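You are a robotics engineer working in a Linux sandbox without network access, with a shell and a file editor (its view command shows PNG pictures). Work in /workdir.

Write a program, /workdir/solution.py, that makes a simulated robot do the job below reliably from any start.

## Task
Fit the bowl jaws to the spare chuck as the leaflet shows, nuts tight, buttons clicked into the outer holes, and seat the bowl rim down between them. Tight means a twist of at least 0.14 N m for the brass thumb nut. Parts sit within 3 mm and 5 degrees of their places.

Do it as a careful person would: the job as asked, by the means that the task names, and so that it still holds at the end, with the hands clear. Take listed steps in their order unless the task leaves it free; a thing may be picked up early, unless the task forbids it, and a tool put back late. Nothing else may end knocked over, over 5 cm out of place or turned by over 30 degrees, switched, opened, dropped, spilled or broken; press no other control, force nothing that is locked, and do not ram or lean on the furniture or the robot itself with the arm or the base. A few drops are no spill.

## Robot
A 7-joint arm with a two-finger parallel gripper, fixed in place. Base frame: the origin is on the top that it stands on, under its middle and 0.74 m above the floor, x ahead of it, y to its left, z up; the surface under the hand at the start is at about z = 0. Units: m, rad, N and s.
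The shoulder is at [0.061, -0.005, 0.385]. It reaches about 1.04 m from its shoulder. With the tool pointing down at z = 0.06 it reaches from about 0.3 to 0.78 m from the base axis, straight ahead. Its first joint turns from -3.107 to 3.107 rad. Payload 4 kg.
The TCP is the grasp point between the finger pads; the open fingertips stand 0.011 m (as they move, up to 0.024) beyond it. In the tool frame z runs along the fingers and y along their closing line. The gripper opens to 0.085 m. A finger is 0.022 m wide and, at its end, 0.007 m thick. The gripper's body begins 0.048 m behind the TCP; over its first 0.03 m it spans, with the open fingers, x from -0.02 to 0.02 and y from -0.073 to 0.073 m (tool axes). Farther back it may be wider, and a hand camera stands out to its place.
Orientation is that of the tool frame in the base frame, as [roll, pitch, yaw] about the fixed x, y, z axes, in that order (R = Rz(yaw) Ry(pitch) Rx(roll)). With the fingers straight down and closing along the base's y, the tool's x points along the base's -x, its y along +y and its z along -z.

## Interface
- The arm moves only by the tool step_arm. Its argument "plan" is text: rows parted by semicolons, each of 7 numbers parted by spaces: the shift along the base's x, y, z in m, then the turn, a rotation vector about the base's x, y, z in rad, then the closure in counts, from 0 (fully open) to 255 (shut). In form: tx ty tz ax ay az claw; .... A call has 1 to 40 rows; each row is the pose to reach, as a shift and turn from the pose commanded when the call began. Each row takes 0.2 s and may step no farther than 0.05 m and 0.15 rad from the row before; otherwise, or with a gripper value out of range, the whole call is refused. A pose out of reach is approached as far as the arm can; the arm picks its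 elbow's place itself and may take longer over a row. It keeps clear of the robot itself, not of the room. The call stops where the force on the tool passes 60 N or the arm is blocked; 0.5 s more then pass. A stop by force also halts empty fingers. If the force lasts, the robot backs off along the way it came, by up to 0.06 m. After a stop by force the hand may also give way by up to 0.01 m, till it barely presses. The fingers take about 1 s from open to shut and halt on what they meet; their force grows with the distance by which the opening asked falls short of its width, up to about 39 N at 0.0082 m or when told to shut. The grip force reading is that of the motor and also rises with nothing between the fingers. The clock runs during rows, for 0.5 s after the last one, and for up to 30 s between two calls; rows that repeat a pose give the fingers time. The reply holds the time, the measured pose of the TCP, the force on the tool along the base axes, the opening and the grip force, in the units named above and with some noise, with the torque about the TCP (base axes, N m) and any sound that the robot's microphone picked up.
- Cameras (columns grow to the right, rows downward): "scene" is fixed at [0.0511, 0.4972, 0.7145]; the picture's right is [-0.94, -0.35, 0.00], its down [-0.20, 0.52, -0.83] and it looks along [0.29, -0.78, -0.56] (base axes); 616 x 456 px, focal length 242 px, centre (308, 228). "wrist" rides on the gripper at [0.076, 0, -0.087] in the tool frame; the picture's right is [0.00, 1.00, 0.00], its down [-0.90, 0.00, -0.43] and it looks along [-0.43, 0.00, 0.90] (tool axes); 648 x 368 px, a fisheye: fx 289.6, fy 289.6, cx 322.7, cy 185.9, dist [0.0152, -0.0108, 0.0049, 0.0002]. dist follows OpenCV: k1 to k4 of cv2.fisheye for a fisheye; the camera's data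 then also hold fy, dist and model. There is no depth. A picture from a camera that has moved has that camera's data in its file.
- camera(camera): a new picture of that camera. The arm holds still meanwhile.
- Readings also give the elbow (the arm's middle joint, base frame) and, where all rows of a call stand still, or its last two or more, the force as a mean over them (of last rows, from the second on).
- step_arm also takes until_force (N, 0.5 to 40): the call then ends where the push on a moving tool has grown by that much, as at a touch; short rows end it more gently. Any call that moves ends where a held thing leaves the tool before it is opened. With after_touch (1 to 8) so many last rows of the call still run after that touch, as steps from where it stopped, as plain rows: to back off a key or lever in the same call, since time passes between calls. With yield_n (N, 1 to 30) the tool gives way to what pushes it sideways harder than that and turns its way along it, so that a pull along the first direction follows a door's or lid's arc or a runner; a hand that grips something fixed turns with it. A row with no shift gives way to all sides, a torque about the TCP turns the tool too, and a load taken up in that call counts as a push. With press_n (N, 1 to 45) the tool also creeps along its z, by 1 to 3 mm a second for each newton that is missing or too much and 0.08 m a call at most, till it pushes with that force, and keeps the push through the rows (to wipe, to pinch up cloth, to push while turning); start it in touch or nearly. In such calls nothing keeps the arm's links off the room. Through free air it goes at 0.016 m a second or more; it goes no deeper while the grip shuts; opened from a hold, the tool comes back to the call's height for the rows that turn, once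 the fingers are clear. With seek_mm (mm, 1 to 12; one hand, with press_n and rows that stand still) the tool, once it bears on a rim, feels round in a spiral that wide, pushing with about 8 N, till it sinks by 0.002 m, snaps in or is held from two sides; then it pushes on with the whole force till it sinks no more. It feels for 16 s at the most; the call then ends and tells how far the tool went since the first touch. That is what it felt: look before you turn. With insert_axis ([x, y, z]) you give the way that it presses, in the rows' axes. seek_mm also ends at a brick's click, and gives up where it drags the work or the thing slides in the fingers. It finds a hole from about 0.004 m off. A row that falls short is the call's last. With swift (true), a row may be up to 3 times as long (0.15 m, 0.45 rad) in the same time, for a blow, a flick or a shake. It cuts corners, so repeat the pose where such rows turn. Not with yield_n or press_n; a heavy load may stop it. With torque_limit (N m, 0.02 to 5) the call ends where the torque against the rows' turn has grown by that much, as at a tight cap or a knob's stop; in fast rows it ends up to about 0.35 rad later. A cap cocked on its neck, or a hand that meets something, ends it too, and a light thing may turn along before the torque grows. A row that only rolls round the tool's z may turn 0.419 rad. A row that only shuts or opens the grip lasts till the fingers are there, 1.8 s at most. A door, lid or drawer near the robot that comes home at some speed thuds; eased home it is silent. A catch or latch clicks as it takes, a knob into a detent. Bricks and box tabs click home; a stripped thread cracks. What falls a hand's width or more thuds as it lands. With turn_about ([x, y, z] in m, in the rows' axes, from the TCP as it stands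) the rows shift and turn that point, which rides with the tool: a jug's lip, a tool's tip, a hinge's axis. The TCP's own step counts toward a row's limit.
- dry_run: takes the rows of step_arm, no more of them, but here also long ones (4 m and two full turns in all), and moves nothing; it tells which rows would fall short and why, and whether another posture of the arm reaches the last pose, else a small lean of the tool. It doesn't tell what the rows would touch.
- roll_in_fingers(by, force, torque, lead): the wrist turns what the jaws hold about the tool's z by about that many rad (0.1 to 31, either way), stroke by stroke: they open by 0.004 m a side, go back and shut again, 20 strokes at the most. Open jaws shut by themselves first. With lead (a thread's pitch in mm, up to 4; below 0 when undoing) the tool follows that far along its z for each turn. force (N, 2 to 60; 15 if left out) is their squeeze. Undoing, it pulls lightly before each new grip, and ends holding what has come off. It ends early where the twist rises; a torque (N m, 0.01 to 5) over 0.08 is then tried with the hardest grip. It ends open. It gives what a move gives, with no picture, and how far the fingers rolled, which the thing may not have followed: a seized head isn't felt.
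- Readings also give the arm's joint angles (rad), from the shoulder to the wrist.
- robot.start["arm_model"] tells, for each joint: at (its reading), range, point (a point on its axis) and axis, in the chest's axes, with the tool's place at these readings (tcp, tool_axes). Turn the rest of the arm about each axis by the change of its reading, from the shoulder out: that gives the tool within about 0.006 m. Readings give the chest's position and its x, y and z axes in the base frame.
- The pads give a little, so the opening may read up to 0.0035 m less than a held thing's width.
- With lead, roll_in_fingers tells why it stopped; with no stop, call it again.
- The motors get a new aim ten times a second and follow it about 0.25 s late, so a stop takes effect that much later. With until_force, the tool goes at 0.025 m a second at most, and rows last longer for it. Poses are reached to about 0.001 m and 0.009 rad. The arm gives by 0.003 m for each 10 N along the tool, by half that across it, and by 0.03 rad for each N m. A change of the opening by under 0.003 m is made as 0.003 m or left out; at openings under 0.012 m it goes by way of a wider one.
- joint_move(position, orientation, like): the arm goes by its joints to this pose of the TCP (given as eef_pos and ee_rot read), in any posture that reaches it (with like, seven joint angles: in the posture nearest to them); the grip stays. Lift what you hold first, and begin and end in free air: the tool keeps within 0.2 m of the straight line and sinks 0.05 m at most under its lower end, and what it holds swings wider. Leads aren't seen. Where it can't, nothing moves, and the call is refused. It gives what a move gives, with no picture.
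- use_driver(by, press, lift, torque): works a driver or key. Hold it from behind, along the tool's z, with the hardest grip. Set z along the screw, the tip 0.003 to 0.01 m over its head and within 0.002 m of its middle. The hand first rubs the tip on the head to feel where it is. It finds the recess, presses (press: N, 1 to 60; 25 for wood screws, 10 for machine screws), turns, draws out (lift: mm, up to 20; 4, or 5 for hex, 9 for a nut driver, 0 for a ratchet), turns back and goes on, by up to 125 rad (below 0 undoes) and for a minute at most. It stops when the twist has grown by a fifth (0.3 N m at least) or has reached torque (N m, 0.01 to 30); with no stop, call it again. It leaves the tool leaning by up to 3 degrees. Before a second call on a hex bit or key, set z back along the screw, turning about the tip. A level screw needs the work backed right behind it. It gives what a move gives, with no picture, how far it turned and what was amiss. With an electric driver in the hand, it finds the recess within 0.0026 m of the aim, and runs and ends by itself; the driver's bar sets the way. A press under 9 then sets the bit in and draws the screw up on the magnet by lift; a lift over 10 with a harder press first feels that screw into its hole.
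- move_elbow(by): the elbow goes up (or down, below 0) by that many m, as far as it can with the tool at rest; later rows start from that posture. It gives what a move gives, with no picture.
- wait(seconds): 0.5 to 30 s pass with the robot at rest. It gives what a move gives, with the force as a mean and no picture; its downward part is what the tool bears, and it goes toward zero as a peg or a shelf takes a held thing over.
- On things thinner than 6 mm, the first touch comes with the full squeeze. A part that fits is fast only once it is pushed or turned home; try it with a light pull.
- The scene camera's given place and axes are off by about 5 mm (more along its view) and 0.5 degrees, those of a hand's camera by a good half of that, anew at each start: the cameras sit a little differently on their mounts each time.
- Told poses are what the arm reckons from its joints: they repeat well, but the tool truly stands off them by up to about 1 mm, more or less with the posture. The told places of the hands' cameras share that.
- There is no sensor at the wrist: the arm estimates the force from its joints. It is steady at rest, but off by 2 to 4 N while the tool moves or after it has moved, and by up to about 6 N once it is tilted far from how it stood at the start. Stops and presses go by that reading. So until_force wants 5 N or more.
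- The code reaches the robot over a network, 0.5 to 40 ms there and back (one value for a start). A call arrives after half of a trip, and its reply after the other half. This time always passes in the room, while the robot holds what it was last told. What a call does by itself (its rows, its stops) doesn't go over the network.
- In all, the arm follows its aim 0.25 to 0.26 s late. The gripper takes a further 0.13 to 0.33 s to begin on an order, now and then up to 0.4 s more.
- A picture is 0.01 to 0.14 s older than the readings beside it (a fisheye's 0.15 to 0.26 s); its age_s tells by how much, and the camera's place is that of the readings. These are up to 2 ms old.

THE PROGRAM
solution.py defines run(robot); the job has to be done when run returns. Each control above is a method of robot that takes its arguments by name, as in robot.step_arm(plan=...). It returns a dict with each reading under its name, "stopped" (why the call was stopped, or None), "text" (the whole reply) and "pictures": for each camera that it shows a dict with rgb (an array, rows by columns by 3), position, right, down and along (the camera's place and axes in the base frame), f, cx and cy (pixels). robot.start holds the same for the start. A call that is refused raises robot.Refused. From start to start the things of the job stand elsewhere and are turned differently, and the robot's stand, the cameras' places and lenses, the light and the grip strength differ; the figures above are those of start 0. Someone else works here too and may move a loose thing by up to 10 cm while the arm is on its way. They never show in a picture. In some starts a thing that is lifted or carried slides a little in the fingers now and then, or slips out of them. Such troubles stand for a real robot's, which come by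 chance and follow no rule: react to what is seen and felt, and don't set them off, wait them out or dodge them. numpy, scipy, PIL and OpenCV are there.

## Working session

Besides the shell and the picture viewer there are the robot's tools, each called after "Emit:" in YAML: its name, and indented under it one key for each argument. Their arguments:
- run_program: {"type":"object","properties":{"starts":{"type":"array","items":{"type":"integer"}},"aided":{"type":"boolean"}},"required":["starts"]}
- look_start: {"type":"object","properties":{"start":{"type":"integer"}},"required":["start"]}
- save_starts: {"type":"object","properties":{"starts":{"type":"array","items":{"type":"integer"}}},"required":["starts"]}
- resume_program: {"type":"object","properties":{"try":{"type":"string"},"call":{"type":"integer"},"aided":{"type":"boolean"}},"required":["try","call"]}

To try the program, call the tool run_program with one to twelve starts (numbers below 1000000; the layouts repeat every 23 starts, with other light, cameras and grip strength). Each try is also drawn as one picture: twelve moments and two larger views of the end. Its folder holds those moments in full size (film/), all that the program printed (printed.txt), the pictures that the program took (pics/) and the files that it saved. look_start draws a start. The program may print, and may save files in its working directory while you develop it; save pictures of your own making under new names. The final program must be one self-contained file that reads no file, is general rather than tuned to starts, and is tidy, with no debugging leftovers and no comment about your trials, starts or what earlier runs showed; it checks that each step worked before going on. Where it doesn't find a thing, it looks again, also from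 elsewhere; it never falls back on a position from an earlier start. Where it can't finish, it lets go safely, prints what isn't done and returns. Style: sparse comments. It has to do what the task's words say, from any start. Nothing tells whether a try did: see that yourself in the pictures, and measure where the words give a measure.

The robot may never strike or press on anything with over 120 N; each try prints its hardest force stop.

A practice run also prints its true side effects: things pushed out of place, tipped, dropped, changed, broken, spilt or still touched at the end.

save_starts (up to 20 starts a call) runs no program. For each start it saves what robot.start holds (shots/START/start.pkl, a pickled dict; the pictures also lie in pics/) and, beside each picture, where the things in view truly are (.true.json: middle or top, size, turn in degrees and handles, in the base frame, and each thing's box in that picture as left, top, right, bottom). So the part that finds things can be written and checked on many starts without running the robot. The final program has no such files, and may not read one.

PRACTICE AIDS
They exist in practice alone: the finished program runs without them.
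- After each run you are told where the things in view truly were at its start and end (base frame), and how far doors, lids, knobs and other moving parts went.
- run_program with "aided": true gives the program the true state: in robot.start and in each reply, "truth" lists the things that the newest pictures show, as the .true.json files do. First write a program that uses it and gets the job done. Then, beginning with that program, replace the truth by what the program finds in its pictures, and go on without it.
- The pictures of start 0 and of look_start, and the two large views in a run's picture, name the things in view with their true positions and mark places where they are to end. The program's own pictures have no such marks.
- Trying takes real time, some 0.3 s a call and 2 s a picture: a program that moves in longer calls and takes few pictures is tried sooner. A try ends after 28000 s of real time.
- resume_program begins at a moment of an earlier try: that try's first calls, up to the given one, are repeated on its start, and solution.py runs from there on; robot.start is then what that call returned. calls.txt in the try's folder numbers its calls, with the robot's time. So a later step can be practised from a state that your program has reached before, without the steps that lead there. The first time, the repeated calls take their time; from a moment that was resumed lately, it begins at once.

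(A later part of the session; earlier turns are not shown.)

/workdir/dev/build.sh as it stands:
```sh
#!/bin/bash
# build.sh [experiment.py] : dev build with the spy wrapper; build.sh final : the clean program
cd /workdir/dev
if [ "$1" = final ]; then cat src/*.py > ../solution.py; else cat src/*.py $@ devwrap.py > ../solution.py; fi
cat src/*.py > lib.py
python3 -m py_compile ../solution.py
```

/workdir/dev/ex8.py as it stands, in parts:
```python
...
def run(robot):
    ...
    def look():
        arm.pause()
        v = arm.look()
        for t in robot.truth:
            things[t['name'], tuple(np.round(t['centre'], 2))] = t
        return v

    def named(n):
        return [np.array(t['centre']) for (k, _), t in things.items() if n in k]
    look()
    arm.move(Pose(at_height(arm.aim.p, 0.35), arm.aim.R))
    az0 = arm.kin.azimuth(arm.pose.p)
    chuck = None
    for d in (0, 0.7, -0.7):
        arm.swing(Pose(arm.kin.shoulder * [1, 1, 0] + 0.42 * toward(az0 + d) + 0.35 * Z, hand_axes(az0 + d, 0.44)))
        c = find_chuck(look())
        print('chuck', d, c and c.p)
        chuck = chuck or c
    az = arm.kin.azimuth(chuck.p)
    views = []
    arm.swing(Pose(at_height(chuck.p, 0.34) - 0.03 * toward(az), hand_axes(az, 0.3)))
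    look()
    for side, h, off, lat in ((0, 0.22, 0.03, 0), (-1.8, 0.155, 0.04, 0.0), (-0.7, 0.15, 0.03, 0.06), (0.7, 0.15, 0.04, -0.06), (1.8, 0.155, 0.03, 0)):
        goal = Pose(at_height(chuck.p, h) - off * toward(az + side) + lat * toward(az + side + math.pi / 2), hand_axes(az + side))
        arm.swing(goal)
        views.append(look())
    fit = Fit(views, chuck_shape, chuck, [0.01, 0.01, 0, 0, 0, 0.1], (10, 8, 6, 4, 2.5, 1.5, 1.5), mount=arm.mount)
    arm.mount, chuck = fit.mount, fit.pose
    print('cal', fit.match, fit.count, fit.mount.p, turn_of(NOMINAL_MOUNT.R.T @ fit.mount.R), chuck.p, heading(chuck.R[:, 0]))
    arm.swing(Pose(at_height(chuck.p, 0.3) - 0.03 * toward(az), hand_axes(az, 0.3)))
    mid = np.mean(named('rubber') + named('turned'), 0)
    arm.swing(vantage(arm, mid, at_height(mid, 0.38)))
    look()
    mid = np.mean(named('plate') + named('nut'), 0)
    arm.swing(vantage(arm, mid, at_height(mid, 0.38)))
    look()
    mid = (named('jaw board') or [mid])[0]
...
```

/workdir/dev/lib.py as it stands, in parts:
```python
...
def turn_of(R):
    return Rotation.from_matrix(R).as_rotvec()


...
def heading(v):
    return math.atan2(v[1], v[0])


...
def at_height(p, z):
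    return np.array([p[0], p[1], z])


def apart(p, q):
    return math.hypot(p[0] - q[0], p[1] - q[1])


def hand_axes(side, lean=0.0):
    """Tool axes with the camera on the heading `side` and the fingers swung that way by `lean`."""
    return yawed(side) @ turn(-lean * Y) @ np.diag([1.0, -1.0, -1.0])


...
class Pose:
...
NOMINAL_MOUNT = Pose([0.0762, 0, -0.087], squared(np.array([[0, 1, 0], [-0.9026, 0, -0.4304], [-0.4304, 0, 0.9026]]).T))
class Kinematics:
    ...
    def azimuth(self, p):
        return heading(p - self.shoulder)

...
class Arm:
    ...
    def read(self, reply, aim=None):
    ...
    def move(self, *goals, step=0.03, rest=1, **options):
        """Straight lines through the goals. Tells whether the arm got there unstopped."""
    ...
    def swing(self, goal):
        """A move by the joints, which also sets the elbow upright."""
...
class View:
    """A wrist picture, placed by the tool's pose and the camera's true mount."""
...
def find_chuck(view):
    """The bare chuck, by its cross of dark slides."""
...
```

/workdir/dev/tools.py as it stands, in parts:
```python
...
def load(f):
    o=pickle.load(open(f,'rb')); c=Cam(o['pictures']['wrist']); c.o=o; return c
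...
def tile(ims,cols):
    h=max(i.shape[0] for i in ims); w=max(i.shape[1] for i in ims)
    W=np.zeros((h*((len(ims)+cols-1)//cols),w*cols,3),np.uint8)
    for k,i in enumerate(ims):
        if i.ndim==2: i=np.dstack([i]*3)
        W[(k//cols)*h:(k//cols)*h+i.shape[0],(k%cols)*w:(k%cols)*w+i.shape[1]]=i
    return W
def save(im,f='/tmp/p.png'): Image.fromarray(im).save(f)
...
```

```bash
cd /workdir; grep -n -B1 -A1 -i "stop" runs/016_start28/log.txt | cut -c1-700; grep -A1 joint_move runs/016_start28/log.txt | tail -18 | cut -c1-330
```

```text
12-7 joint_move {'position': [0.06614965223248093, 0.4199804283444963, 0.35], 'orientation': [3.141592653589793, -0.43999999999999995, 1.556391894789553], 'like': [1.5514575094457181, 0.0641516751072632, 0.0, 2.0962868431347514, -0.003672499146867311, 0.5410402975564932, 0.007141837877694623]}
13:     -> time_s: 13.9 | eef_pos: [0.1036, 0.415, 0.351] | ee_rot: [-3.077, -0.457, 1.466] | contact_force: [6.5, -3.1, 1.3] | moment: [0.02, 0.17, 0.21] | finger_gap: 0.0843 | grip_force: 0.1 | joint angles: [1.292, 0.054, -0.103, 2.114, -0.182, 0.529, 0.223] | stops so far: 1, the hardest at 66 N | stopped: the force on the tool passed its limit at 66 N (the readings are from after the stop); the commanded pose is now the measured one
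14-8 wait {'seconds': 0.5}
15:     -> time_s: 15.0 | eef_pos: [0.1028, 0.4149, 0.3535] | ee_rot: [-3.089, -0.457, 1.469] | contact_force: [2.5, -3.6, 3.7] | mean force: [3.0, -3.61, 3.53] | moment: [0.36, 0.23, 0.21] | finger_gap: 0.0792 | grip_force: 0.2 | joint angles: [1.306, 0.051, -0.105, 2.11, -0.143, 0.532, 0.178] | stops so far: 1, the hardest at 66 N
16-9 camera wrist
--
18-10 joint_move {'position': [0.4749741910244968, 0.06544116610928136, 0.35], 'orientation': [3.141592653589793, -0.43999999999999995, 0.15639189478955307], 'like': [0.15145750944571806, 0.06415167510726451, 0.0, 2.096286843134748, -0.003672499146867575, 0.5410402975564995, 0.0071418378776950675]}
19:     -> time_s: 19.6 | eef_pos: [0.4746, 0.0648, 0.3497] | ee_rot: [-3.138, -0.436, 0.154] | contact_force: [0.6, -0.5, 0.6] | moment: [0.18, 0.27, 0.22] | finger_gap: 0.0792 | grip_force: 0.1 | joint angles: [0.199, 0.063, 0.056, 2.096, -0.019, 0.545, 0.024] | stops so far: 1, the hardest at 66 N
20-11 wait {'seconds': 0.5}
21:     -> time_s: 20.6 | eef_pos: [0.4745, 0.0652, 0.3495] | ee_rot: [-3.14, -0.438, 0.155] | contact_force: [0.6, -0.4, 0.6] | mean force: [0.62, -0.43, 0.62] | moment: [0.16, 0.27, 0.22] | finger_gap: 0.0792 | grip_force: 0.0 | joint angles: [0.201, 0.063, 0.054, 2.096, -0.017, 0.545, 0.021] | stops so far: 1, the hardest at 66 N
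22-12 camera wrist
--
24-13 joint_move {'position': [0.47280743186980984, 0.06722484872610673, 0.34], 'orientation': [3.141592653589793, -0.2999999999999998, 0.16141268404366804], 'like': [0.15700798685361841, 0.14228144020149863, 0.0, 1.9839691064019358, -0.0017577830698778103, 0.7152280700944328, 0.005033486286615485]}
25:     -> time_s: 22.6 | eef_pos: [0.4734, 0.0678, 0.3404] | ee_rot: [-3.138, -0.302, 0.161] | contact_force: [-0.4, -1.7, 0.8] | moment: [0.45, -0.13, 0.3] | finger_gap: 0.0792 | grip_force: 0.1 | joint angles: [0.202, 0.14, 0.054, 1.986, -0.023, 0.714, 0.026] | stops so far: 1, the hardest at 66 N
26-14 wait {'seconds': 0.5}
27:     -> time_s: 23.6 | eef_pos: [0.4732, 0.0677, 0.3403] | ee_rot: [-3.138, -0.302, 0.161] | contact_force: [-0.5, -1.7, 0.8] | mean force: [-0.45, -1.75, 0.81] | moment: [0.45, -0.13, 0.3] | finger_gap: 0.0792 | grip_force: 0.1 | joint angles: [0.202, 0.14, 0.054, 1.986, -0.023, 0.714, 0.026] | stops so far: 1, the hardest at 66 N
28-15 camera wrist
29-16 joint_move {'position': [0.47280743186980984, 0.06722484872610673, 0.22], 'orientation': [3.141592653589793, 0.0, 0.16141268404366804], 'like': [0.15788073323573737, 0.4941976718670497, 0.0, 1.8782745034593602, 3.7278704256488024e-05, 0.7690062794418879, 0.0029822300107178457]}
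30:     -> time_s: 25.3 | eef_pos: [0.4728, 0.0672, 0.2194] | ee_rot: [-3.136, 0.0, 0.164] | contact_force: [0.4, 0.2, 1.2] | moment: [0.02, -0.05, 0.11] | finger_gap: 0.0792 | grip_force: 0.0 | joint angles: [0.15, 0.496, -0.005, 1.88, -0.003, 0.768, 0.01] | stops so far: 1, the hardest at 66 N
31-17 wait {'seconds': 0.5}
32:     -> time_s: 26.4 | eef_pos: [0.4728, 0.0675, 0.2199] | ee_rot: [-3.136, -0.002, 0.164] | contact_force: [0.4, 0.2, 1.2] | mean force: [0.41, 0.24, 1.2] | moment: [-0.01, -0.04, 0.05] | finger_gap: 0.0792 | grip_force: 0.1 | joint angles: [0.152, 0.494, -0.005, 1.88, -0.003, 0.766, 0.01] | stops so far: 1, the hardest at 66 N
33-18 camera wrist
34-19 joint_move {'position': [0.5051270319321736, 0.11195435217821616, 0.155], 'orientation': [-3.141592653589793, 0.0, -1.6385873159563322], 'like': [0.2429672260805508, 0.6810915256794515, 0.0, 1.7952980341385336, 5.122816229699778e-05, 0.6650892133053135, -1.882112625858763]}
35:     -> time_s: 32.6 | eef_pos: [0.5052, 0.1118, 0.1554] | ee_rot: [3.14, 0.0, -1.641] | contact_force: [-0.4, 0.7, 0.5] | moment: [-0.09, -0.16, 0.31] | finger_gap: 0.0792 | grip_force: 0.1 | joint angles: [0.248, 0.681, 0.007, 1.792, -0.009, 0.67, -1.876] | stops so far: 1, the hardest at 66 N
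36-20 wait {'seconds': 0.5}
37:     -> time_s: 33.6 | eef_pos: [0.5052, 0.1117, 0.1555] | ee_rot: [3.14, 0.0, -1.641] | contact_force: [-0.3, 0.7, 0.5] | mean force: [-0.34, 0.73, 0.56] | moment: [-0.09, -0.14, 0.3] | finger_gap: 0.0792 | grip_force: 0.0 | joint angles: [0.248, 0.681, 0.007, 1.792, -0.007, 0.67, -1.876] | stops so far: 1, the hardest at 66 N
38-21 camera wrist
39-22 joint_move {'position': [0.5074398731823062, 0.1389399917970099, 0.15], 'orientation': [3.141592653589793, 0.0, -0.5385873159563317], 'like': [0.2978234933690825, 0.7050001244079499, 0.0, 1.7640659153387344, 5.085960080005148e-05, 0.6724125233119137, -0.8369689742578217]}
40:     -> time_s: 37.5 | eef_pos: [0.507, 0.1389, 0.1498] | ee_rot: [3.14, 0.0, -0.541] | contact_force: [0.3, -0.7, 1.3] | moment: [0.1, -0.04, 0.11] | finger_gap: 0.0792 | grip_force: 0.1 | joint angles: [0.304, 0.705, 0.005, 1.763, -0.002, 0.674, -0.838] | stops so far: 1, the hardest at 66 N
41-23 wait {'seconds': 0.5}
42:     -> time_s: 38.5 | eef_pos: [0.507, 0.139, 0.1498] | ee_rot: [3.14, 0.0, -0.541] | contact_force: [0.2, -0.6, 1.1] | mean force: [0.28, -0.67, 1.21] | moment: [0.09, -0.04, 0.12] | finger_gap: 0.0792 | grip_force: 0.0 | joint angles: [0.304, 0.705, 0.005, 1.763, -0.002, 0.674, -0.84] | stops so far: 1, the hardest at 66 N
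43-24 camera wrist
44-25 joint_move {'position': [0.5218886294791311, 0.002613716049085245, 0.15], 'orientation': [3.141592653589793, 0.0, 0.8614126840436682], 'like': [0.002385396634565026, 0.6949847794264232, 0.0, 1.7880682415193931, 5.18481612140975e-05, 0.6584254391206007, 0.858468874455987]}
45:     -> time_s: 44.1 | eef_pos: [0.5217, 0.0024, 0.15] | ee_rot: [3.14, -0.002, 0.855] | contact_force: [-1.9, -0.4, 1.0] | moment: [0.49, -0.05, 0.17] | finger_gap: 0.0792 | grip_force: 0.1 | joint angles: [-0.017, 0.695, -0.03, 1.789, 0.031, 0.656, 0.827] | stops so far: 1, the hardest at 66 N
46-26 wait {'seconds': 0.5}
47:     -> time_s: 45.1 | eef_pos: [0.5217, 0.0024, 0.1499] | ee_rot: [3.141, -0.002, 0.864] | contact_force: [-1.9, -0.6, 1.1] | mean force: [-1.89, -0.57, 1.09] | moment: [0.58, -0.1, 0.16] | finger_gap: 0.0792 | grip_force: 0.0 | joint angles: [-0.019, 0.695, -0.031, 1.789, 0.033, 0.656, 0.833] | stops so far: 1, the hardest at 66 N
48-27 camera wrist
49-28 joint_move {'position': [0.5138402213501235, 0.0443059927792708, 0.155], 'orientation': [3.141592653589793, 0.0, 1.961412684043668], 'like': [0.09395070799634046, 0.6764820450888971, 0.0, 1.8062093279367346, 5.1288638437215124e-05, 0.6587872564447975, 1.8669040986876855]}
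50:     -> time_s: 48.9 | eef_pos: [0.5135, 0.0444, 0.1552] | ee_rot: [3.138, 0.0, 1.962] | contact_force: [0.5, -1.1, 1.4] | moment: [0.28, -0.06, 0.22] | finger_gap: 0.0792 | grip_force: 0.0 | joint angles: [0.096, 0.674, 0.002, 1.81, -0.002, 0.654, 1.869] | stops so far: 1, the hardest at 66 N
51-29 wait {'seconds': 0.5}
52:     -> time_s: 49.9 | eef_pos: [0.5136, 0.0443, 0.1552] | ee_rot: [3.138, 0.0, 1.962] | contact_force: [0.4, -1.0, 1.4] | mean force: [0.39, -1.04, 1.43] | moment: [0.27, -0.08, 0.23] | finger_gap: 0.0792 | grip_force: 0.1 | joint angles: [0.096, 0.674, 0.002, 1.81, -0.002, 0.654, 1.868] | stops so far: 1, the hardest at 66 N
53-30 camera wrist
--
55-31 joint_move {'position': [0.4714144171868007, 0.06925524011875106, 0.3], 'orientation': [3.141592653589793, -0.2999999999999998, 0.16141268404366804], 'like': [0.16383640508136893, 0.20196496293460053, 0.0, 2.0644843283307917, 0.0015956836672392082, 0.5750363584017539, -0.00414662259320675]}
56:     -> time_s: 56.3 | eef_pos: [0.4716, 0.0692, 0.2998] | ee_rot: [3.14, -0.299, 0.16] | contact_force: [-1.0, -0.9, -0.6] | moment: [0.26, -0.08, 0.19] | finger_gap: 0.0792 | grip_force: 0.2 | joint angles: [0.18, 0.202, 0.017, 2.063, -0.003, 0.578, -0.002] | stops so far: 1, the hardest at 66 N
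57-32 joint_move {'position': [0.6489288327657003, 0.1604703436105461, 0.27538401817361813], 'orientation': [3.141592653589793, -0.30000000000000004, 0.27035070516074455], 'like': [0.2623350294927849, 0.6235187956349139, 0.0, 1.4645355650680385, -0.003239306724474195, 0.7534278357484476, 0.009513640710674842]}
58:     -> time_s: 58.5 | eef_pos: [0.6489, 0.1607, 0.2744] | ee_rot: [-3.142, -0.297, 0.273] | contact_force: [-1.7, -1.2, 1.3] | moment: [0.1, -0.1, 0.16] | finger_gap: 0.0792 | grip_force: 0.1 | joint angles: [0.257, 0.627, -0.012, 1.459, 0.009, 0.759, 0.003] | stops so far: 1, the hardest at 66 N
59-33 wait {'seconds': 0.5}
60:     -> time_s: 59.6 | eef_pos: [0.6491, 0.1607, 0.2756] | ee_rot: [-3.141, -0.298, 0.272] | contact_force: [-1.5, -1.4, 1.3] | mean force: [-1.56, -1.37, 1.36] | moment: [0.14, -0.1, 0.15] | finger_gap: 0.0792 | grip_force: 0.1 | joint angles: [0.255, 0.625, -0.012, 1.461, 0.007, 0.757, 0.003] | stops so far: 1, the hardest at 66 N
61-34 camera wrist
62-35 joint_move {'position': [0.3053101527612536, -0.14351376043292746, 0.27538401817361813], 'orientation': [3.141592653589793, -0.2999999999999998, -0.5202994880881491], 'like': [-0.54114457031775, -0.040015595852908925, 0.0, 2.4518708596868843, -0.014366363151566041, 0.4296515769640608, 0.032490256679929885]}
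63:     -> time_s: 62.9 | eef_pos: [0.3047, -0.1434, 0.275] | ee_rot: [3.141, -0.304, -0.522] | contact_force: [0.2, -1.7, 0.3] | moment: [0.45, 0.13, 0.17] | finger_gap: 0.0792 | grip_force: 0.0 | joint angles: [-0.454, -0.045, 0.084, 2.459, -0.002, 0.422, 0.017] | stops so far: 1, the hardest at 66 N
64-36 wait {'seconds': 0.5}
65:     -> time_s: 63.9 | eef_pos: [0.3052, -0.1434, 0.2749] | ee_rot: [3.14, -0.302, -0.52] | contact_force: [0.1, -1.6, 0.4] | mean force: [0.14, -1.59, 0.38] | moment: [0.41, 0.1, 0.16] | finger_gap: 0.0792 | grip_force: 0.0 | joint angles: [-0.452, -0.044, 0.084, 2.457, 0.0, 0.424, 0.016] | stops so far: 1, the hardest at 66 N
66-37 camera wrist
67-38 joint_move {'position': [0.19540059313275204, -0.26314778158962443, 0.1653840181736181], 'orientation': [3.141592653589793, -0.2999999999999998, 0.6592002249994307], 'like': [-1.3804207335874865, 0.5114787092639842, 0.0, 2.241113023991093, -0.4972072550321392, 0.5855371666142231, 2.4824770869656323]}
68:     -> time_s: 71.7 | eef_pos: [0.1953, -0.2633, 0.1652] | ee_rot: [-3.136, -0.3, 0.662] | contact_force: [-1.3, -0.5, 0.4] | moment: [0.28, -0.07, 0.25] | finger_gap: 0.0792 | grip_force: 0.0 | joint angles: [-1.391, 0.513, -0.016, 2.236, -0.476, 0.586, 2.461] | stops so far: 1, the hardest at 66 N
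69-39 wait {'seconds': 0.5}
70:     -> time_s: 72.7 | eef_pos: [0.1954, -0.2632, 0.1653] | ee_rot: [-3.136, -0.3, 0.662] | contact_force: [-1.4, -0.5, 0.4] | mean force: [-1.36, -0.5, 0.46] | moment: [0.29, -0.09, 0.25] | finger_gap: 0.0792 | grip_force: 0.1 | joint angles: [-1.389, 0.513, -0.016, 2.238, -0.476, 0.586, 2.461] | stops so far: 1, the hardest at 66 N
71-40 camera wrist
72-41 joint_move {'position': [0.20105295255964764, -0.21937084687721958, 0.18359587595967547], 'orientation': [3.1415926535897927, 0.0, -1.99946209635729], 'like': [-1.0053119667504504, 0.33412852897682294, 0.0, 2.405922269766337, 9.120760748986716e-05, 0.40142794618186595, -0.9947313444253569]}
73:     -> time_s: 83.5 | eef_pos: [0.2012, -0.2191, 0.1833] | ee_rot: [3.141, -0.002, -1.997] | contact_force: [1.0, -1.4, 1.3] | moment: [0.32, 0.11, -0.02] | finger_gap: 0.0792 | grip_force: 0.0 | joint angles: [-0.986, 0.333, 0.021, 2.409, -0.014, 0.398, -0.979] | stops so far: 1, the hardest at 66 N
74-42 wait {'seconds': 0.5}
75:     -> time_s: 84.5 | eef_pos: [0.2013, -0.2191, 0.1833] | ee_rot: [3.141, -0.002, -1.997] | contact_force: [1.0, -1.4, 1.2] | mean force: [0.96, -1.4, 1.27] | moment: [0.33, 0.11, -0.02] | finger_gap: 0.0792 | grip_force: 0.0 | joint angles: [-0.986, 0.333, 0.021, 2.409, -0.014, 0.398, -0.979] | stops so far: 1, the hardest at 66 N
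76-43 camera wrist
77-44 joint_move {'position': [0.19348416276688923, -0.12386553367755945, 0.16538401817361814], 'orientation': [3.141592653589793, -0.2999999999999998, 1.811474065963102], 'like': [-1.1780381786402265, 0.47060480483136896, -0.3, 2.424191251203055, 0.0160416167610651, 0.5379671504256343, 2.686573677982919]}
78:     -> time_s: 95.8 | eef_pos: [0.1936, -0.1241, 0.1653] | ee_rot: [3.138, -0.298, 1.813] | contact_force: [-0.7, -1.6, 1.0] | moment: [0.34, -0.09, 0.07] | finger_gap: 0.0792 | grip_force: 0.2 | joint angles: [-1.197, 0.473, -0.321, 2.426, 0.03, 0.534, 2.674] | stops so far: 1, the hardest at 66 N
79-45 wait {'seconds': 0.5}
80:     -> time_s: 96.8 | eef_pos: [0.1936, -0.1241, 0.1654] | ee_rot: [3.138, -0.298, 1.813] | contact_force: [-0.7, -1.5, 0.9] | mean force: [-0.65, -1.53, 0.89] | moment: [0.34, -0.09, 0.07] | finger_gap: 0.0792 | grip_force: 0.1 | joint angles: [-1.196, 0.471, -0.321, 2.426, 0.03, 0.534, 2.672] | stops so far: 1, the hardest at 66 N
81-46 camera wrist
82-47 joint_move {'position': [0.12491870421001361, -0.09090357859920743, 0.15651719447143675], 'orientation': [3.141592653589793, -0.5999999999999999, 1.5088608584182115], 'like': [-1.1516616293608375, 0.6388559270765222, 0.3, 2.447486753085625, -0.42647153630887114, 0.7309509790710141, -2.91163700145385]}
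83:     -> time_s: 113.6 | eef_pos: [0.1253, -0.0909, 0.1565] | ee_rot: [3.141, -0.598, 1.511] | contact_force: [-0.7, 0.5, 1.0] | moment: [-0.17, 0.05, 0.12] | finger_gap: 0.0792 | grip_force: 0.1 | joint angles: [-1.107, 0.644, 0.358, 2.449, -0.461, 0.747, -2.864] | stops so far: 1, the hardest at 66 N
84-48 wait {'seconds': 0.5}
85:     -> time_s: 114.6 | eef_pos: [0.1253, -0.0909, 0.1565] | ee_rot: [3.139, -0.598, 1.511] | contact_force: [-0.7, 0.5, 1.0] | mean force: [-0.75, 0.5, 0.97] | moment: [-0.19, 0.05, 0.12] | finger_gap: 0.0792 | grip_force: 0.1 | joint angles: [-1.108, 0.644, 0.358, 2.449, -0.459, 0.747, -2.864] | stops so far: 1, the hardest at 66 N
86-49 camera wrist
     -> time_s: 56.3 | eef_pos: [0.4716, 0.0692, 0.2998] | ee_rot: [3.14, -0.299, 0.16] | contact_force: [-1.0, -0.9, -0.6] | moment: [0.26, -0.08, 0.19] | finger_gap: 0.0792 | grip_force: 0.2 | joint angles: [0.18, 0.202, 0.017, 2.063, -0.003, 0.578, -0.002] | stops so far: 1, the hardest at 66 N
32 joint_move {'position': [0.6489288327657003, 0.1604703436105461, 0.27538401817361813], 'orientation': [3.141592653589793, -0.30000000000000004, 0.27035070516074455], 'like': [0.2623350294927849, 0.6235187956349139, 0.0, 1.4645355650680385, -0.003239306724474195, 0.7534278357484476, 0.009513640710674842]}
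     -> time_s: 58.5 | eef_pos: [0.6489, 0.1607, 0.2744] | ee_rot: [-3.142, -0.297, 0.273] | contact_force: [-1.7, -1.2, 1.3] | moment: [0.1, -0.1, 0.16] | finger_gap: 0.0792 | grip_force: 0.1 | joint angles: [0.257, 0.627, -0.012, 1.459, 0.009, 0.759, 0.003] | stops so far: 1, the hardest at 66 N
--
35 joint_move {'position': [0.3053101527612536, -0.14351376043292746, 0.27538401817361813], 'orientation': [3.141592653589793, -0.2999999999999998, -0.5202994880881491], 'like': [-0.54114457031775, -0.040015595852908925, 0.0, 2.4518708596868843, -0.014366363151566041, 0.4296515769640608, 0.032490256679929885]}
     -> time_s: 62.9 | eef_pos: [0.3047, -0.1434, 0.275] | ee_rot: [3.141, -0.304, -0.522] | contact_force: [0.2, -1.7, 0.3] | moment: [0.45, 0.13, 0.17] | finger_gap: 0.0792 | grip_force: 0.0 | joint angles: [-0.454, -0.045, 0.084, 2.459, -0.002, 0.422, 0.017] | stops so far: 1, the hardest at 66 N
--
38 joint_move {'position': [0.19540059313275204, -0.26314778158962443, 0.1653840181736181], 'orientation': [3.141592653589793, -0.2999999999999998, 0.6592002249994307], 'like': [-1.3804207335874865, 0.5114787092639842, 0.0, 2.241113023991093, -0.4972072550321392, 0.5855371666142231, 2.4824770869656323]}
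     -> time_s: 71.7 | eef_pos: [0.1953, -0.2633, 0.1652] | ee_rot: [-3.136, -0.3, 0.662] | contact_force: [-1.3, -0.5, 0.4] | moment: [0.28, -0.07, 0.25] | finger_gap: 0.0792 | grip_force: 0.0 | joint angles: [-1.391, 0.513, -0.016, 2.236, -0.476, 0.586, 2.461] | stops so far: 1, the hardest at 66 N
--
41 joint_move {'position': [0.20105295255964764, -0.21937084687721958, 0.18359587595967547], 'orientation': [3.1415926535897927, 0.0, -1.99946209635729], 'like': [-1.0053119667504504, 0.33412852897682294, 0.0, 2.405922269766337, 9.120760748986716e-05, 0.40142794618186595, -0.9947313444253569]}
     -> time_s: 83.5 | eef_pos: [0.2012, -0.2191, 0.1833] | ee_rot: [3.141, -0.002, -1.997] | contact_force: [1.0, -1.4, 1.3] | moment: [0.32, 0.11, -0.02] | finger_gap: 0.0792 | grip_force: 0.0 | joint angles: [-0.986, 0.333, 0.021, 2.409, -0.014, 0.398, -0.979] | stops so far: 1, the hardest at 66 N
--
44 joint_move {'position': [0.19348416276688923, -0.12386553367755945, 0.16538401817361814], 'orientation': [3.141592653589793, -0.2999999999999998, 1.811474065963102], 'like': [-1.1780381786402265, 0.47060480483136896, -0.3, 2.424191251203055, 0.0160416167610651, 0.5379671504256343, 2.686573677982919]}
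     -> time_s: 95.8 | eef_pos: [0.1936, -0.1241, 0.1653] | ee_rot: [3.138, -0.298, 1.813] | contact_force: [-0.7, -1.6, 1.0] | moment: [0.34, -0.09, 0.07] | finger_gap: 0.0792 | grip_force: 0.2 | joint angles: [-1.197, 0.473, -0.321, 2.426, 0.03, 0.534, 2.674] | stops so far: 1, the hardest at 66 N
--
47 joint_move {'position': [0.12491870421001361, -0.09090357859920743, 0.15651719447143675], 'orientation': [3.141592653589793, -0.5999999999999999, 1.5088608584182115], 'like': [-1.1516616293608375, 0.6388559270765222, 0.3, 2.447486753085625, -0.42647153630887114, 0.7309509790710141, -2.91163700145385]}
     -> time_s: 113.6 | eef_pos: [0.1253, -0.0909, 0.1565] | ee_rot: [3.141, -0.598, 1.511] | contact_force: [-0.7, 0.5, 1.0] | moment: [-0.17, 0.05, 0.12] | finger_gap: 0.0792 | grip_force: 0.1 | joint angles: [-1.107, 0.644, 0.358, 2.449, -0.461, 0.747, -2.864] | stops so far: 1, the hardest at 66 N
```

View /workdir/runs/016_start28/film.png

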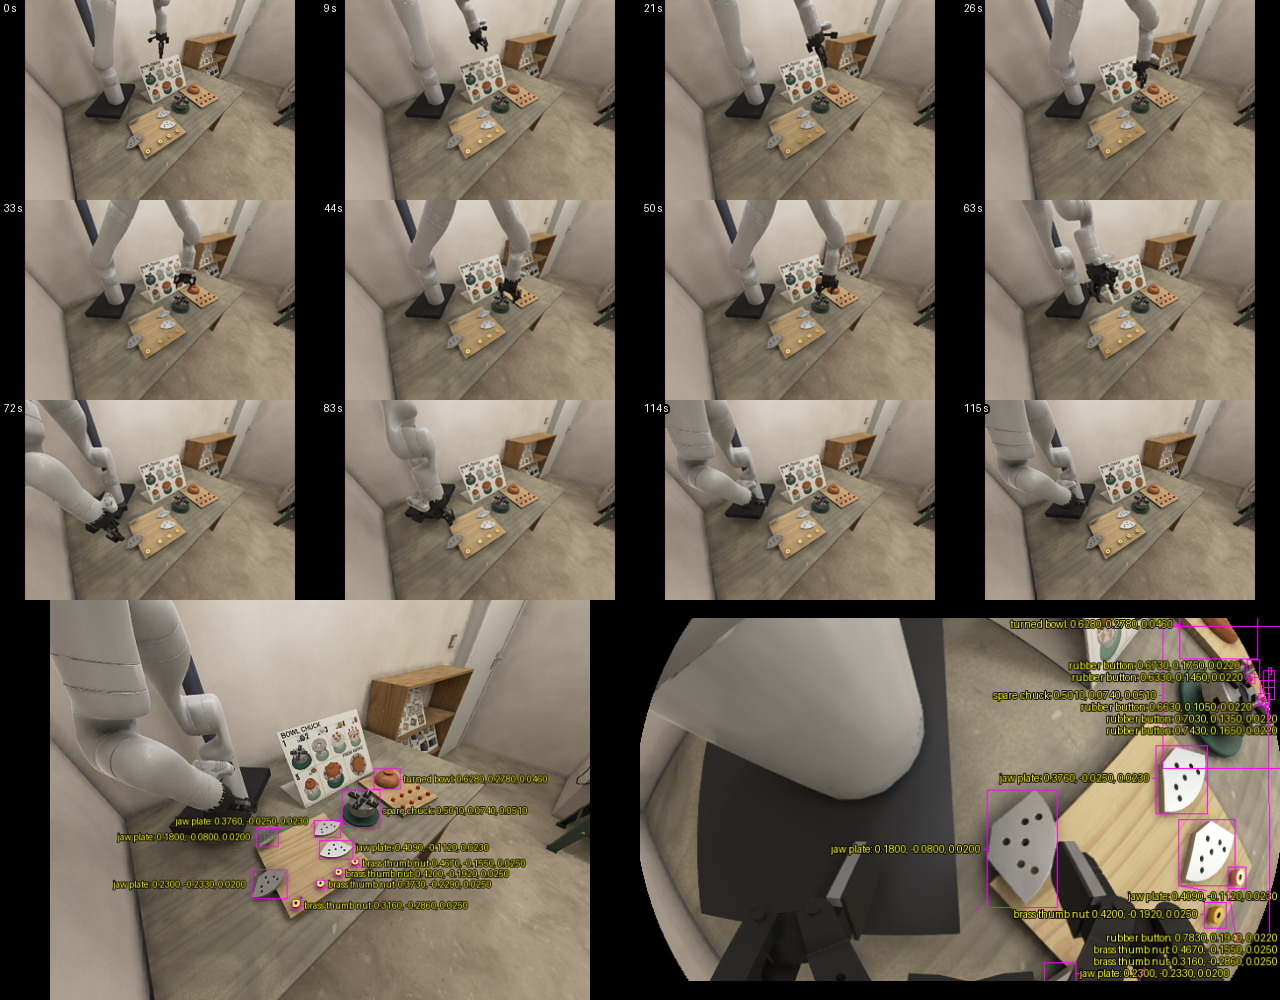

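```bash
cd /workdir/dev; python3 -c "
from tools import *
import os
ims=[]
for s in sorted(map(int,os.listdir('../shots'))):
    d=pickle.load(open(f'../shots/{s}/start.pkl','rb'))
    T={}
    for c in ('scene','wrist'):
        for t in json.load(open(f'../shots/{s}/pics/000_{c}.true.json'))['things']: T[t['name']]=t
    ch=np.array(T['spare chuck']['centre']); sc=d['pictures']['scene']
    q=(ch-sc['position'])@np.array([sc['right'],sc['down'],sc['along']]).T
    u,v=int(sc['cx']+sc['f']*q[0]/q[2]),int(sc['cy']+sc['f']*q[1]/q[2])
    ims.append(cv2.resize(cv2.copyMakeBorder(sc['rgb'],60,60,60,60,0)[v:v+120,u:u+120],None,fx=2,fy=2,interpolation=cv2.INTER_CUBIC))
    w=L.View(d['pictures']['wrist'],L.NOMINAL_MOUNT,d['finger_gap']); c=L.find_chuck(w)
    print(s,d['eef_pos'],np.round(d['ee_rot'][2],2),'d %.2f'%L.apart(d['eef_pos'],ch),'wrist',c is not None,'scene dist %.2f f %d'%(q[2],sc['f']),sc['rgb'].shape,'dist' in sc)
save(tile(ims,9))
"
```

```text
0 [0.5364, -0.1115, 0.2758] -3.14 d 0.06 wrist True scene dist 0.94 f 241 (456, 616, 3) False
1 [0.5812, 0.0533, 0.2716] 3.14 d 0.11 wrist True scene dist 1.03 f 303 (456, 616, 3) False
2 [0.4804, 0.0192, 0.3761] 3.14 d 0.13 wrist True scene dist 0.90 f 254 (456, 616, 3) False
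3 [0.5389, -0.0681, 0.3242] -3.14 d 0.06 wrist True scene dist 0.92 f 264 (456, 616, 3) False
4 [0.5324, -0.1088, 0.3691] -3.14 d 0.04 wrist True scene dist 0.92 f 318 (456, 616, 3) False
5 [0.5273, -0.1101, 0.2709] -3.14 d 0.19 wrist True scene dist 0.66 f 293 (456, 616, 3) False
6 [0.0279, -0.4588, 0.3198] -3.14 d 0.28 wrist True scene dist 0.73 f 287 (456, 616, 3) False
7 [0.3254, 0.2672, 0.3181] -3.14 d 0.35 wrist True scene dist 0.84 f 284 (456, 616, 3) False
8 [0.506, -0.1983, 0.2934] 3.14 d 0.05 wrist True scene dist 0.67 f 291 (456, 616, 3) False
9 [0.4939, -0.2267, 0.3588] -3.14 d 0.15 wrist True scene dist 1.01 f 293 (456, 616, 3) False
10 [0.5175, 0.1657, 0.3602] 3.14 d 0.18 wrist True scene dist 0.70 f 257 (456, 616, 3) False
11 [0.5095, 0.1892, 0.3592] 3.14 d 0.24 wrist True scene dist 0.78 f 292 (456, 616, 3) False
12 [0.3654, -0.2533, 0.3523] -3.14 d 0.26 wrist False scene dist 1.05 f 292 (456, 616, 3) False
13 [0.284, -0.3627, 0.3546] 3.14 d 0.34 wrist False scene dist 0.90 f 240 (456, 616, 3) False
14 [0.5004, -0.219, 0.3639] 3.14 d 0.15 wrist True scene dist 0.94 f 282 (456, 616, 3) False
15 [0.4289, 0.2658, 0.3785] -3.14 d 0.37 wrist True scene dist 0.77 f 225 (456, 616, 3) False
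16 [0.4667, 0.1353, 0.2688] -3.14 d 0.18 wrist True scene dist 0.80 f 243 (456, 616, 3) False
17 [0.4846, -0.325, 0.3356] -3.14 d 0.29 wrist True scene dist 0.87 f 292 (456, 616, 3) False
18 [0.4751, -0.0308, 0.3262] 3.14 d 0.07 wrist True scene dist 1.07 f 292 (456, 616, 3) False
19 [0.4685, 0.2696, 0.3628] 3.14 d 0.27 wrist True scene dist 0.70 f 230 (456, 616, 3) False
20 [0.4775, 0.3099, 0.2883] 3.14 d 0.38 wrist True scene dist 0.87 f 255 (456, 616, 3) False
21 [0.3853, -0.3175, 0.2938] 3.14 d 0.18 wrist True scene dist 0.90 f 252 (456, 616, 3) False
22 [0.5388, 0.0356, 0.3138] -3.14 d 0.10 wrist True scene dist 0.77 f 268 (456, 616, 3) False
23 [0.4593, 0.0214, 0.3414] 3.14 d 0.09 wrist True scene dist 0.98 f 241 (456, 616, 3) False
28 [0.335, 0.3174, 0.3071] -3.14 d 0.29 wrist True scene dist 0.75 f 231 (456, 616, 3) False
46 [0.5292, -0.0037, 0.3425] 3.14 d 0.07 wrist True scene dist 0.97 f 312 (456, 616, 3) False
500 [0.4413, 0.2793, 0.3193] -3.14 d 0.33 wrist True scene dist 0.82 f 273 (456, 616, 3) False
```

View /tmp/p.png

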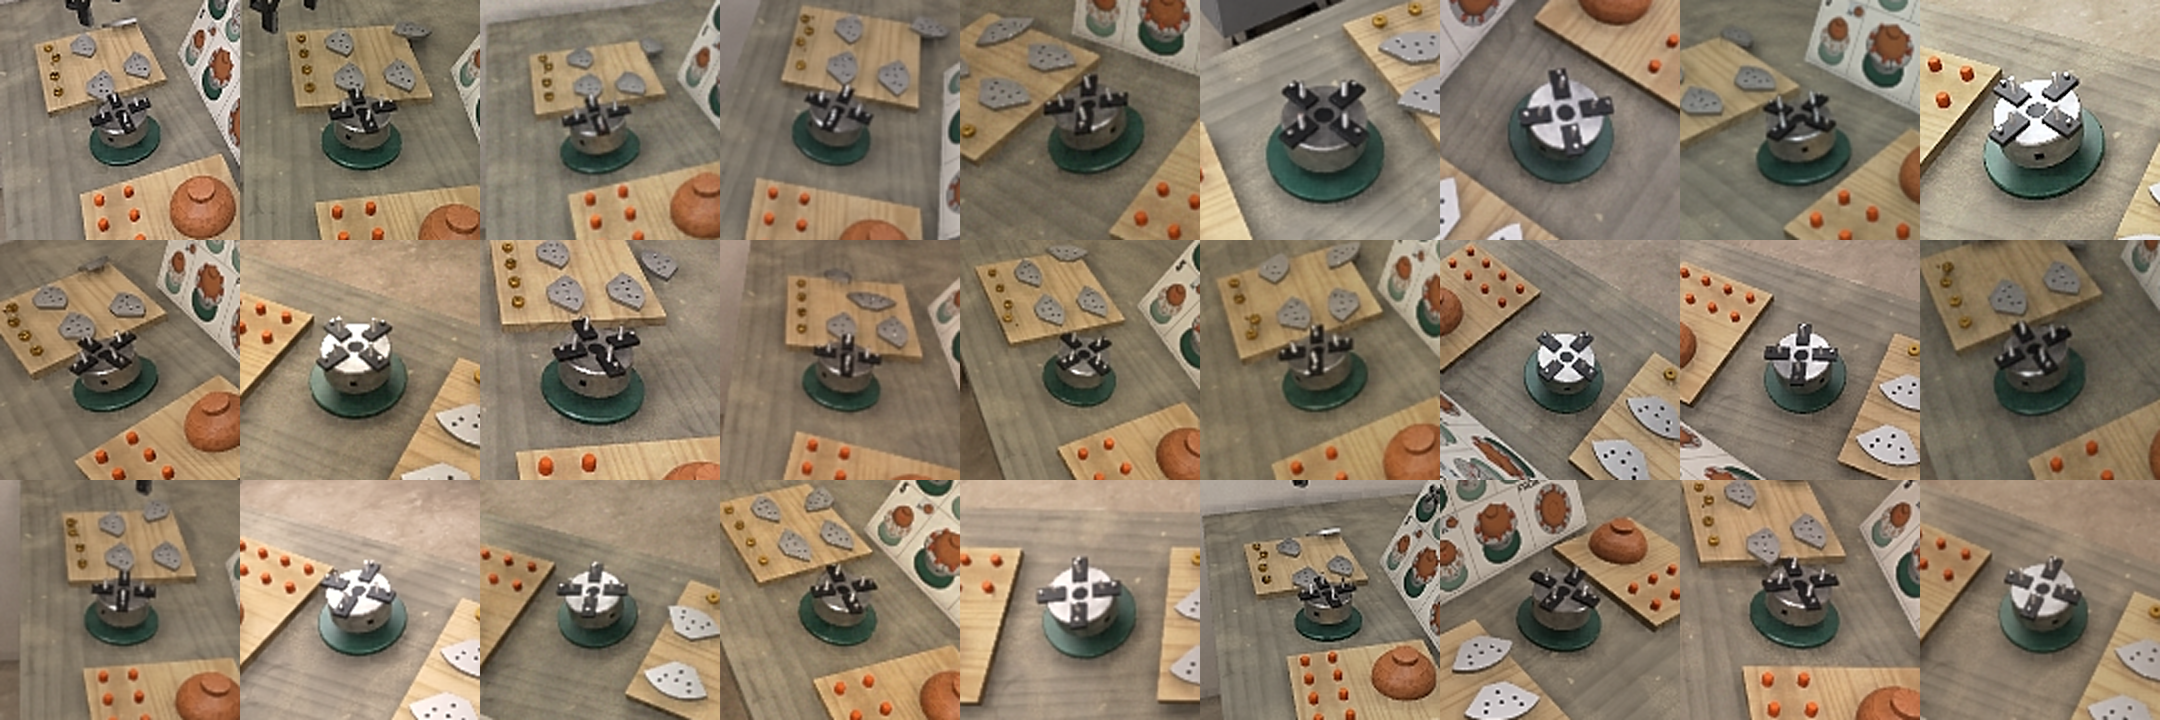

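```bash
cd /workdir/dev; python3 - <<'EOF'
s=open('ex8.py').read()
a=s.index("    look()\n    arm.move(Pose(at_height(arm.aim.p, 0.35)")
b=s.index("    az = arm.kin.azimuth(chuck.p)")
s=s[:a]+"""    chuck = find_chuck(look())
    arm.move(Pose(at_height(arm.aim.p, 0.35), arm.aim.R))
    az0 = arm.kin.azimuth(arm.pose.p)
    for d in (1.6, 0, -1.6):
        if chuck is None:
            arm.swing(Pose(arm.aim.p, hand_axes(az0 + d)))
            chuck = find_chuck(look())
"""+s[b:]
s=s.replace("    print('cal', fit.match, fit.count, fit.mount.p, turn_of(NOMINAL_MOUNT.R.T @ fit.mount.R), chuck.p, heading(chuck.R[:, 0]))","    print('cal %.2f' % fit.match)")
open('ex8.py','w').write(s)
EOF
./build.sh ex8.py
```

```text
(no output)
```

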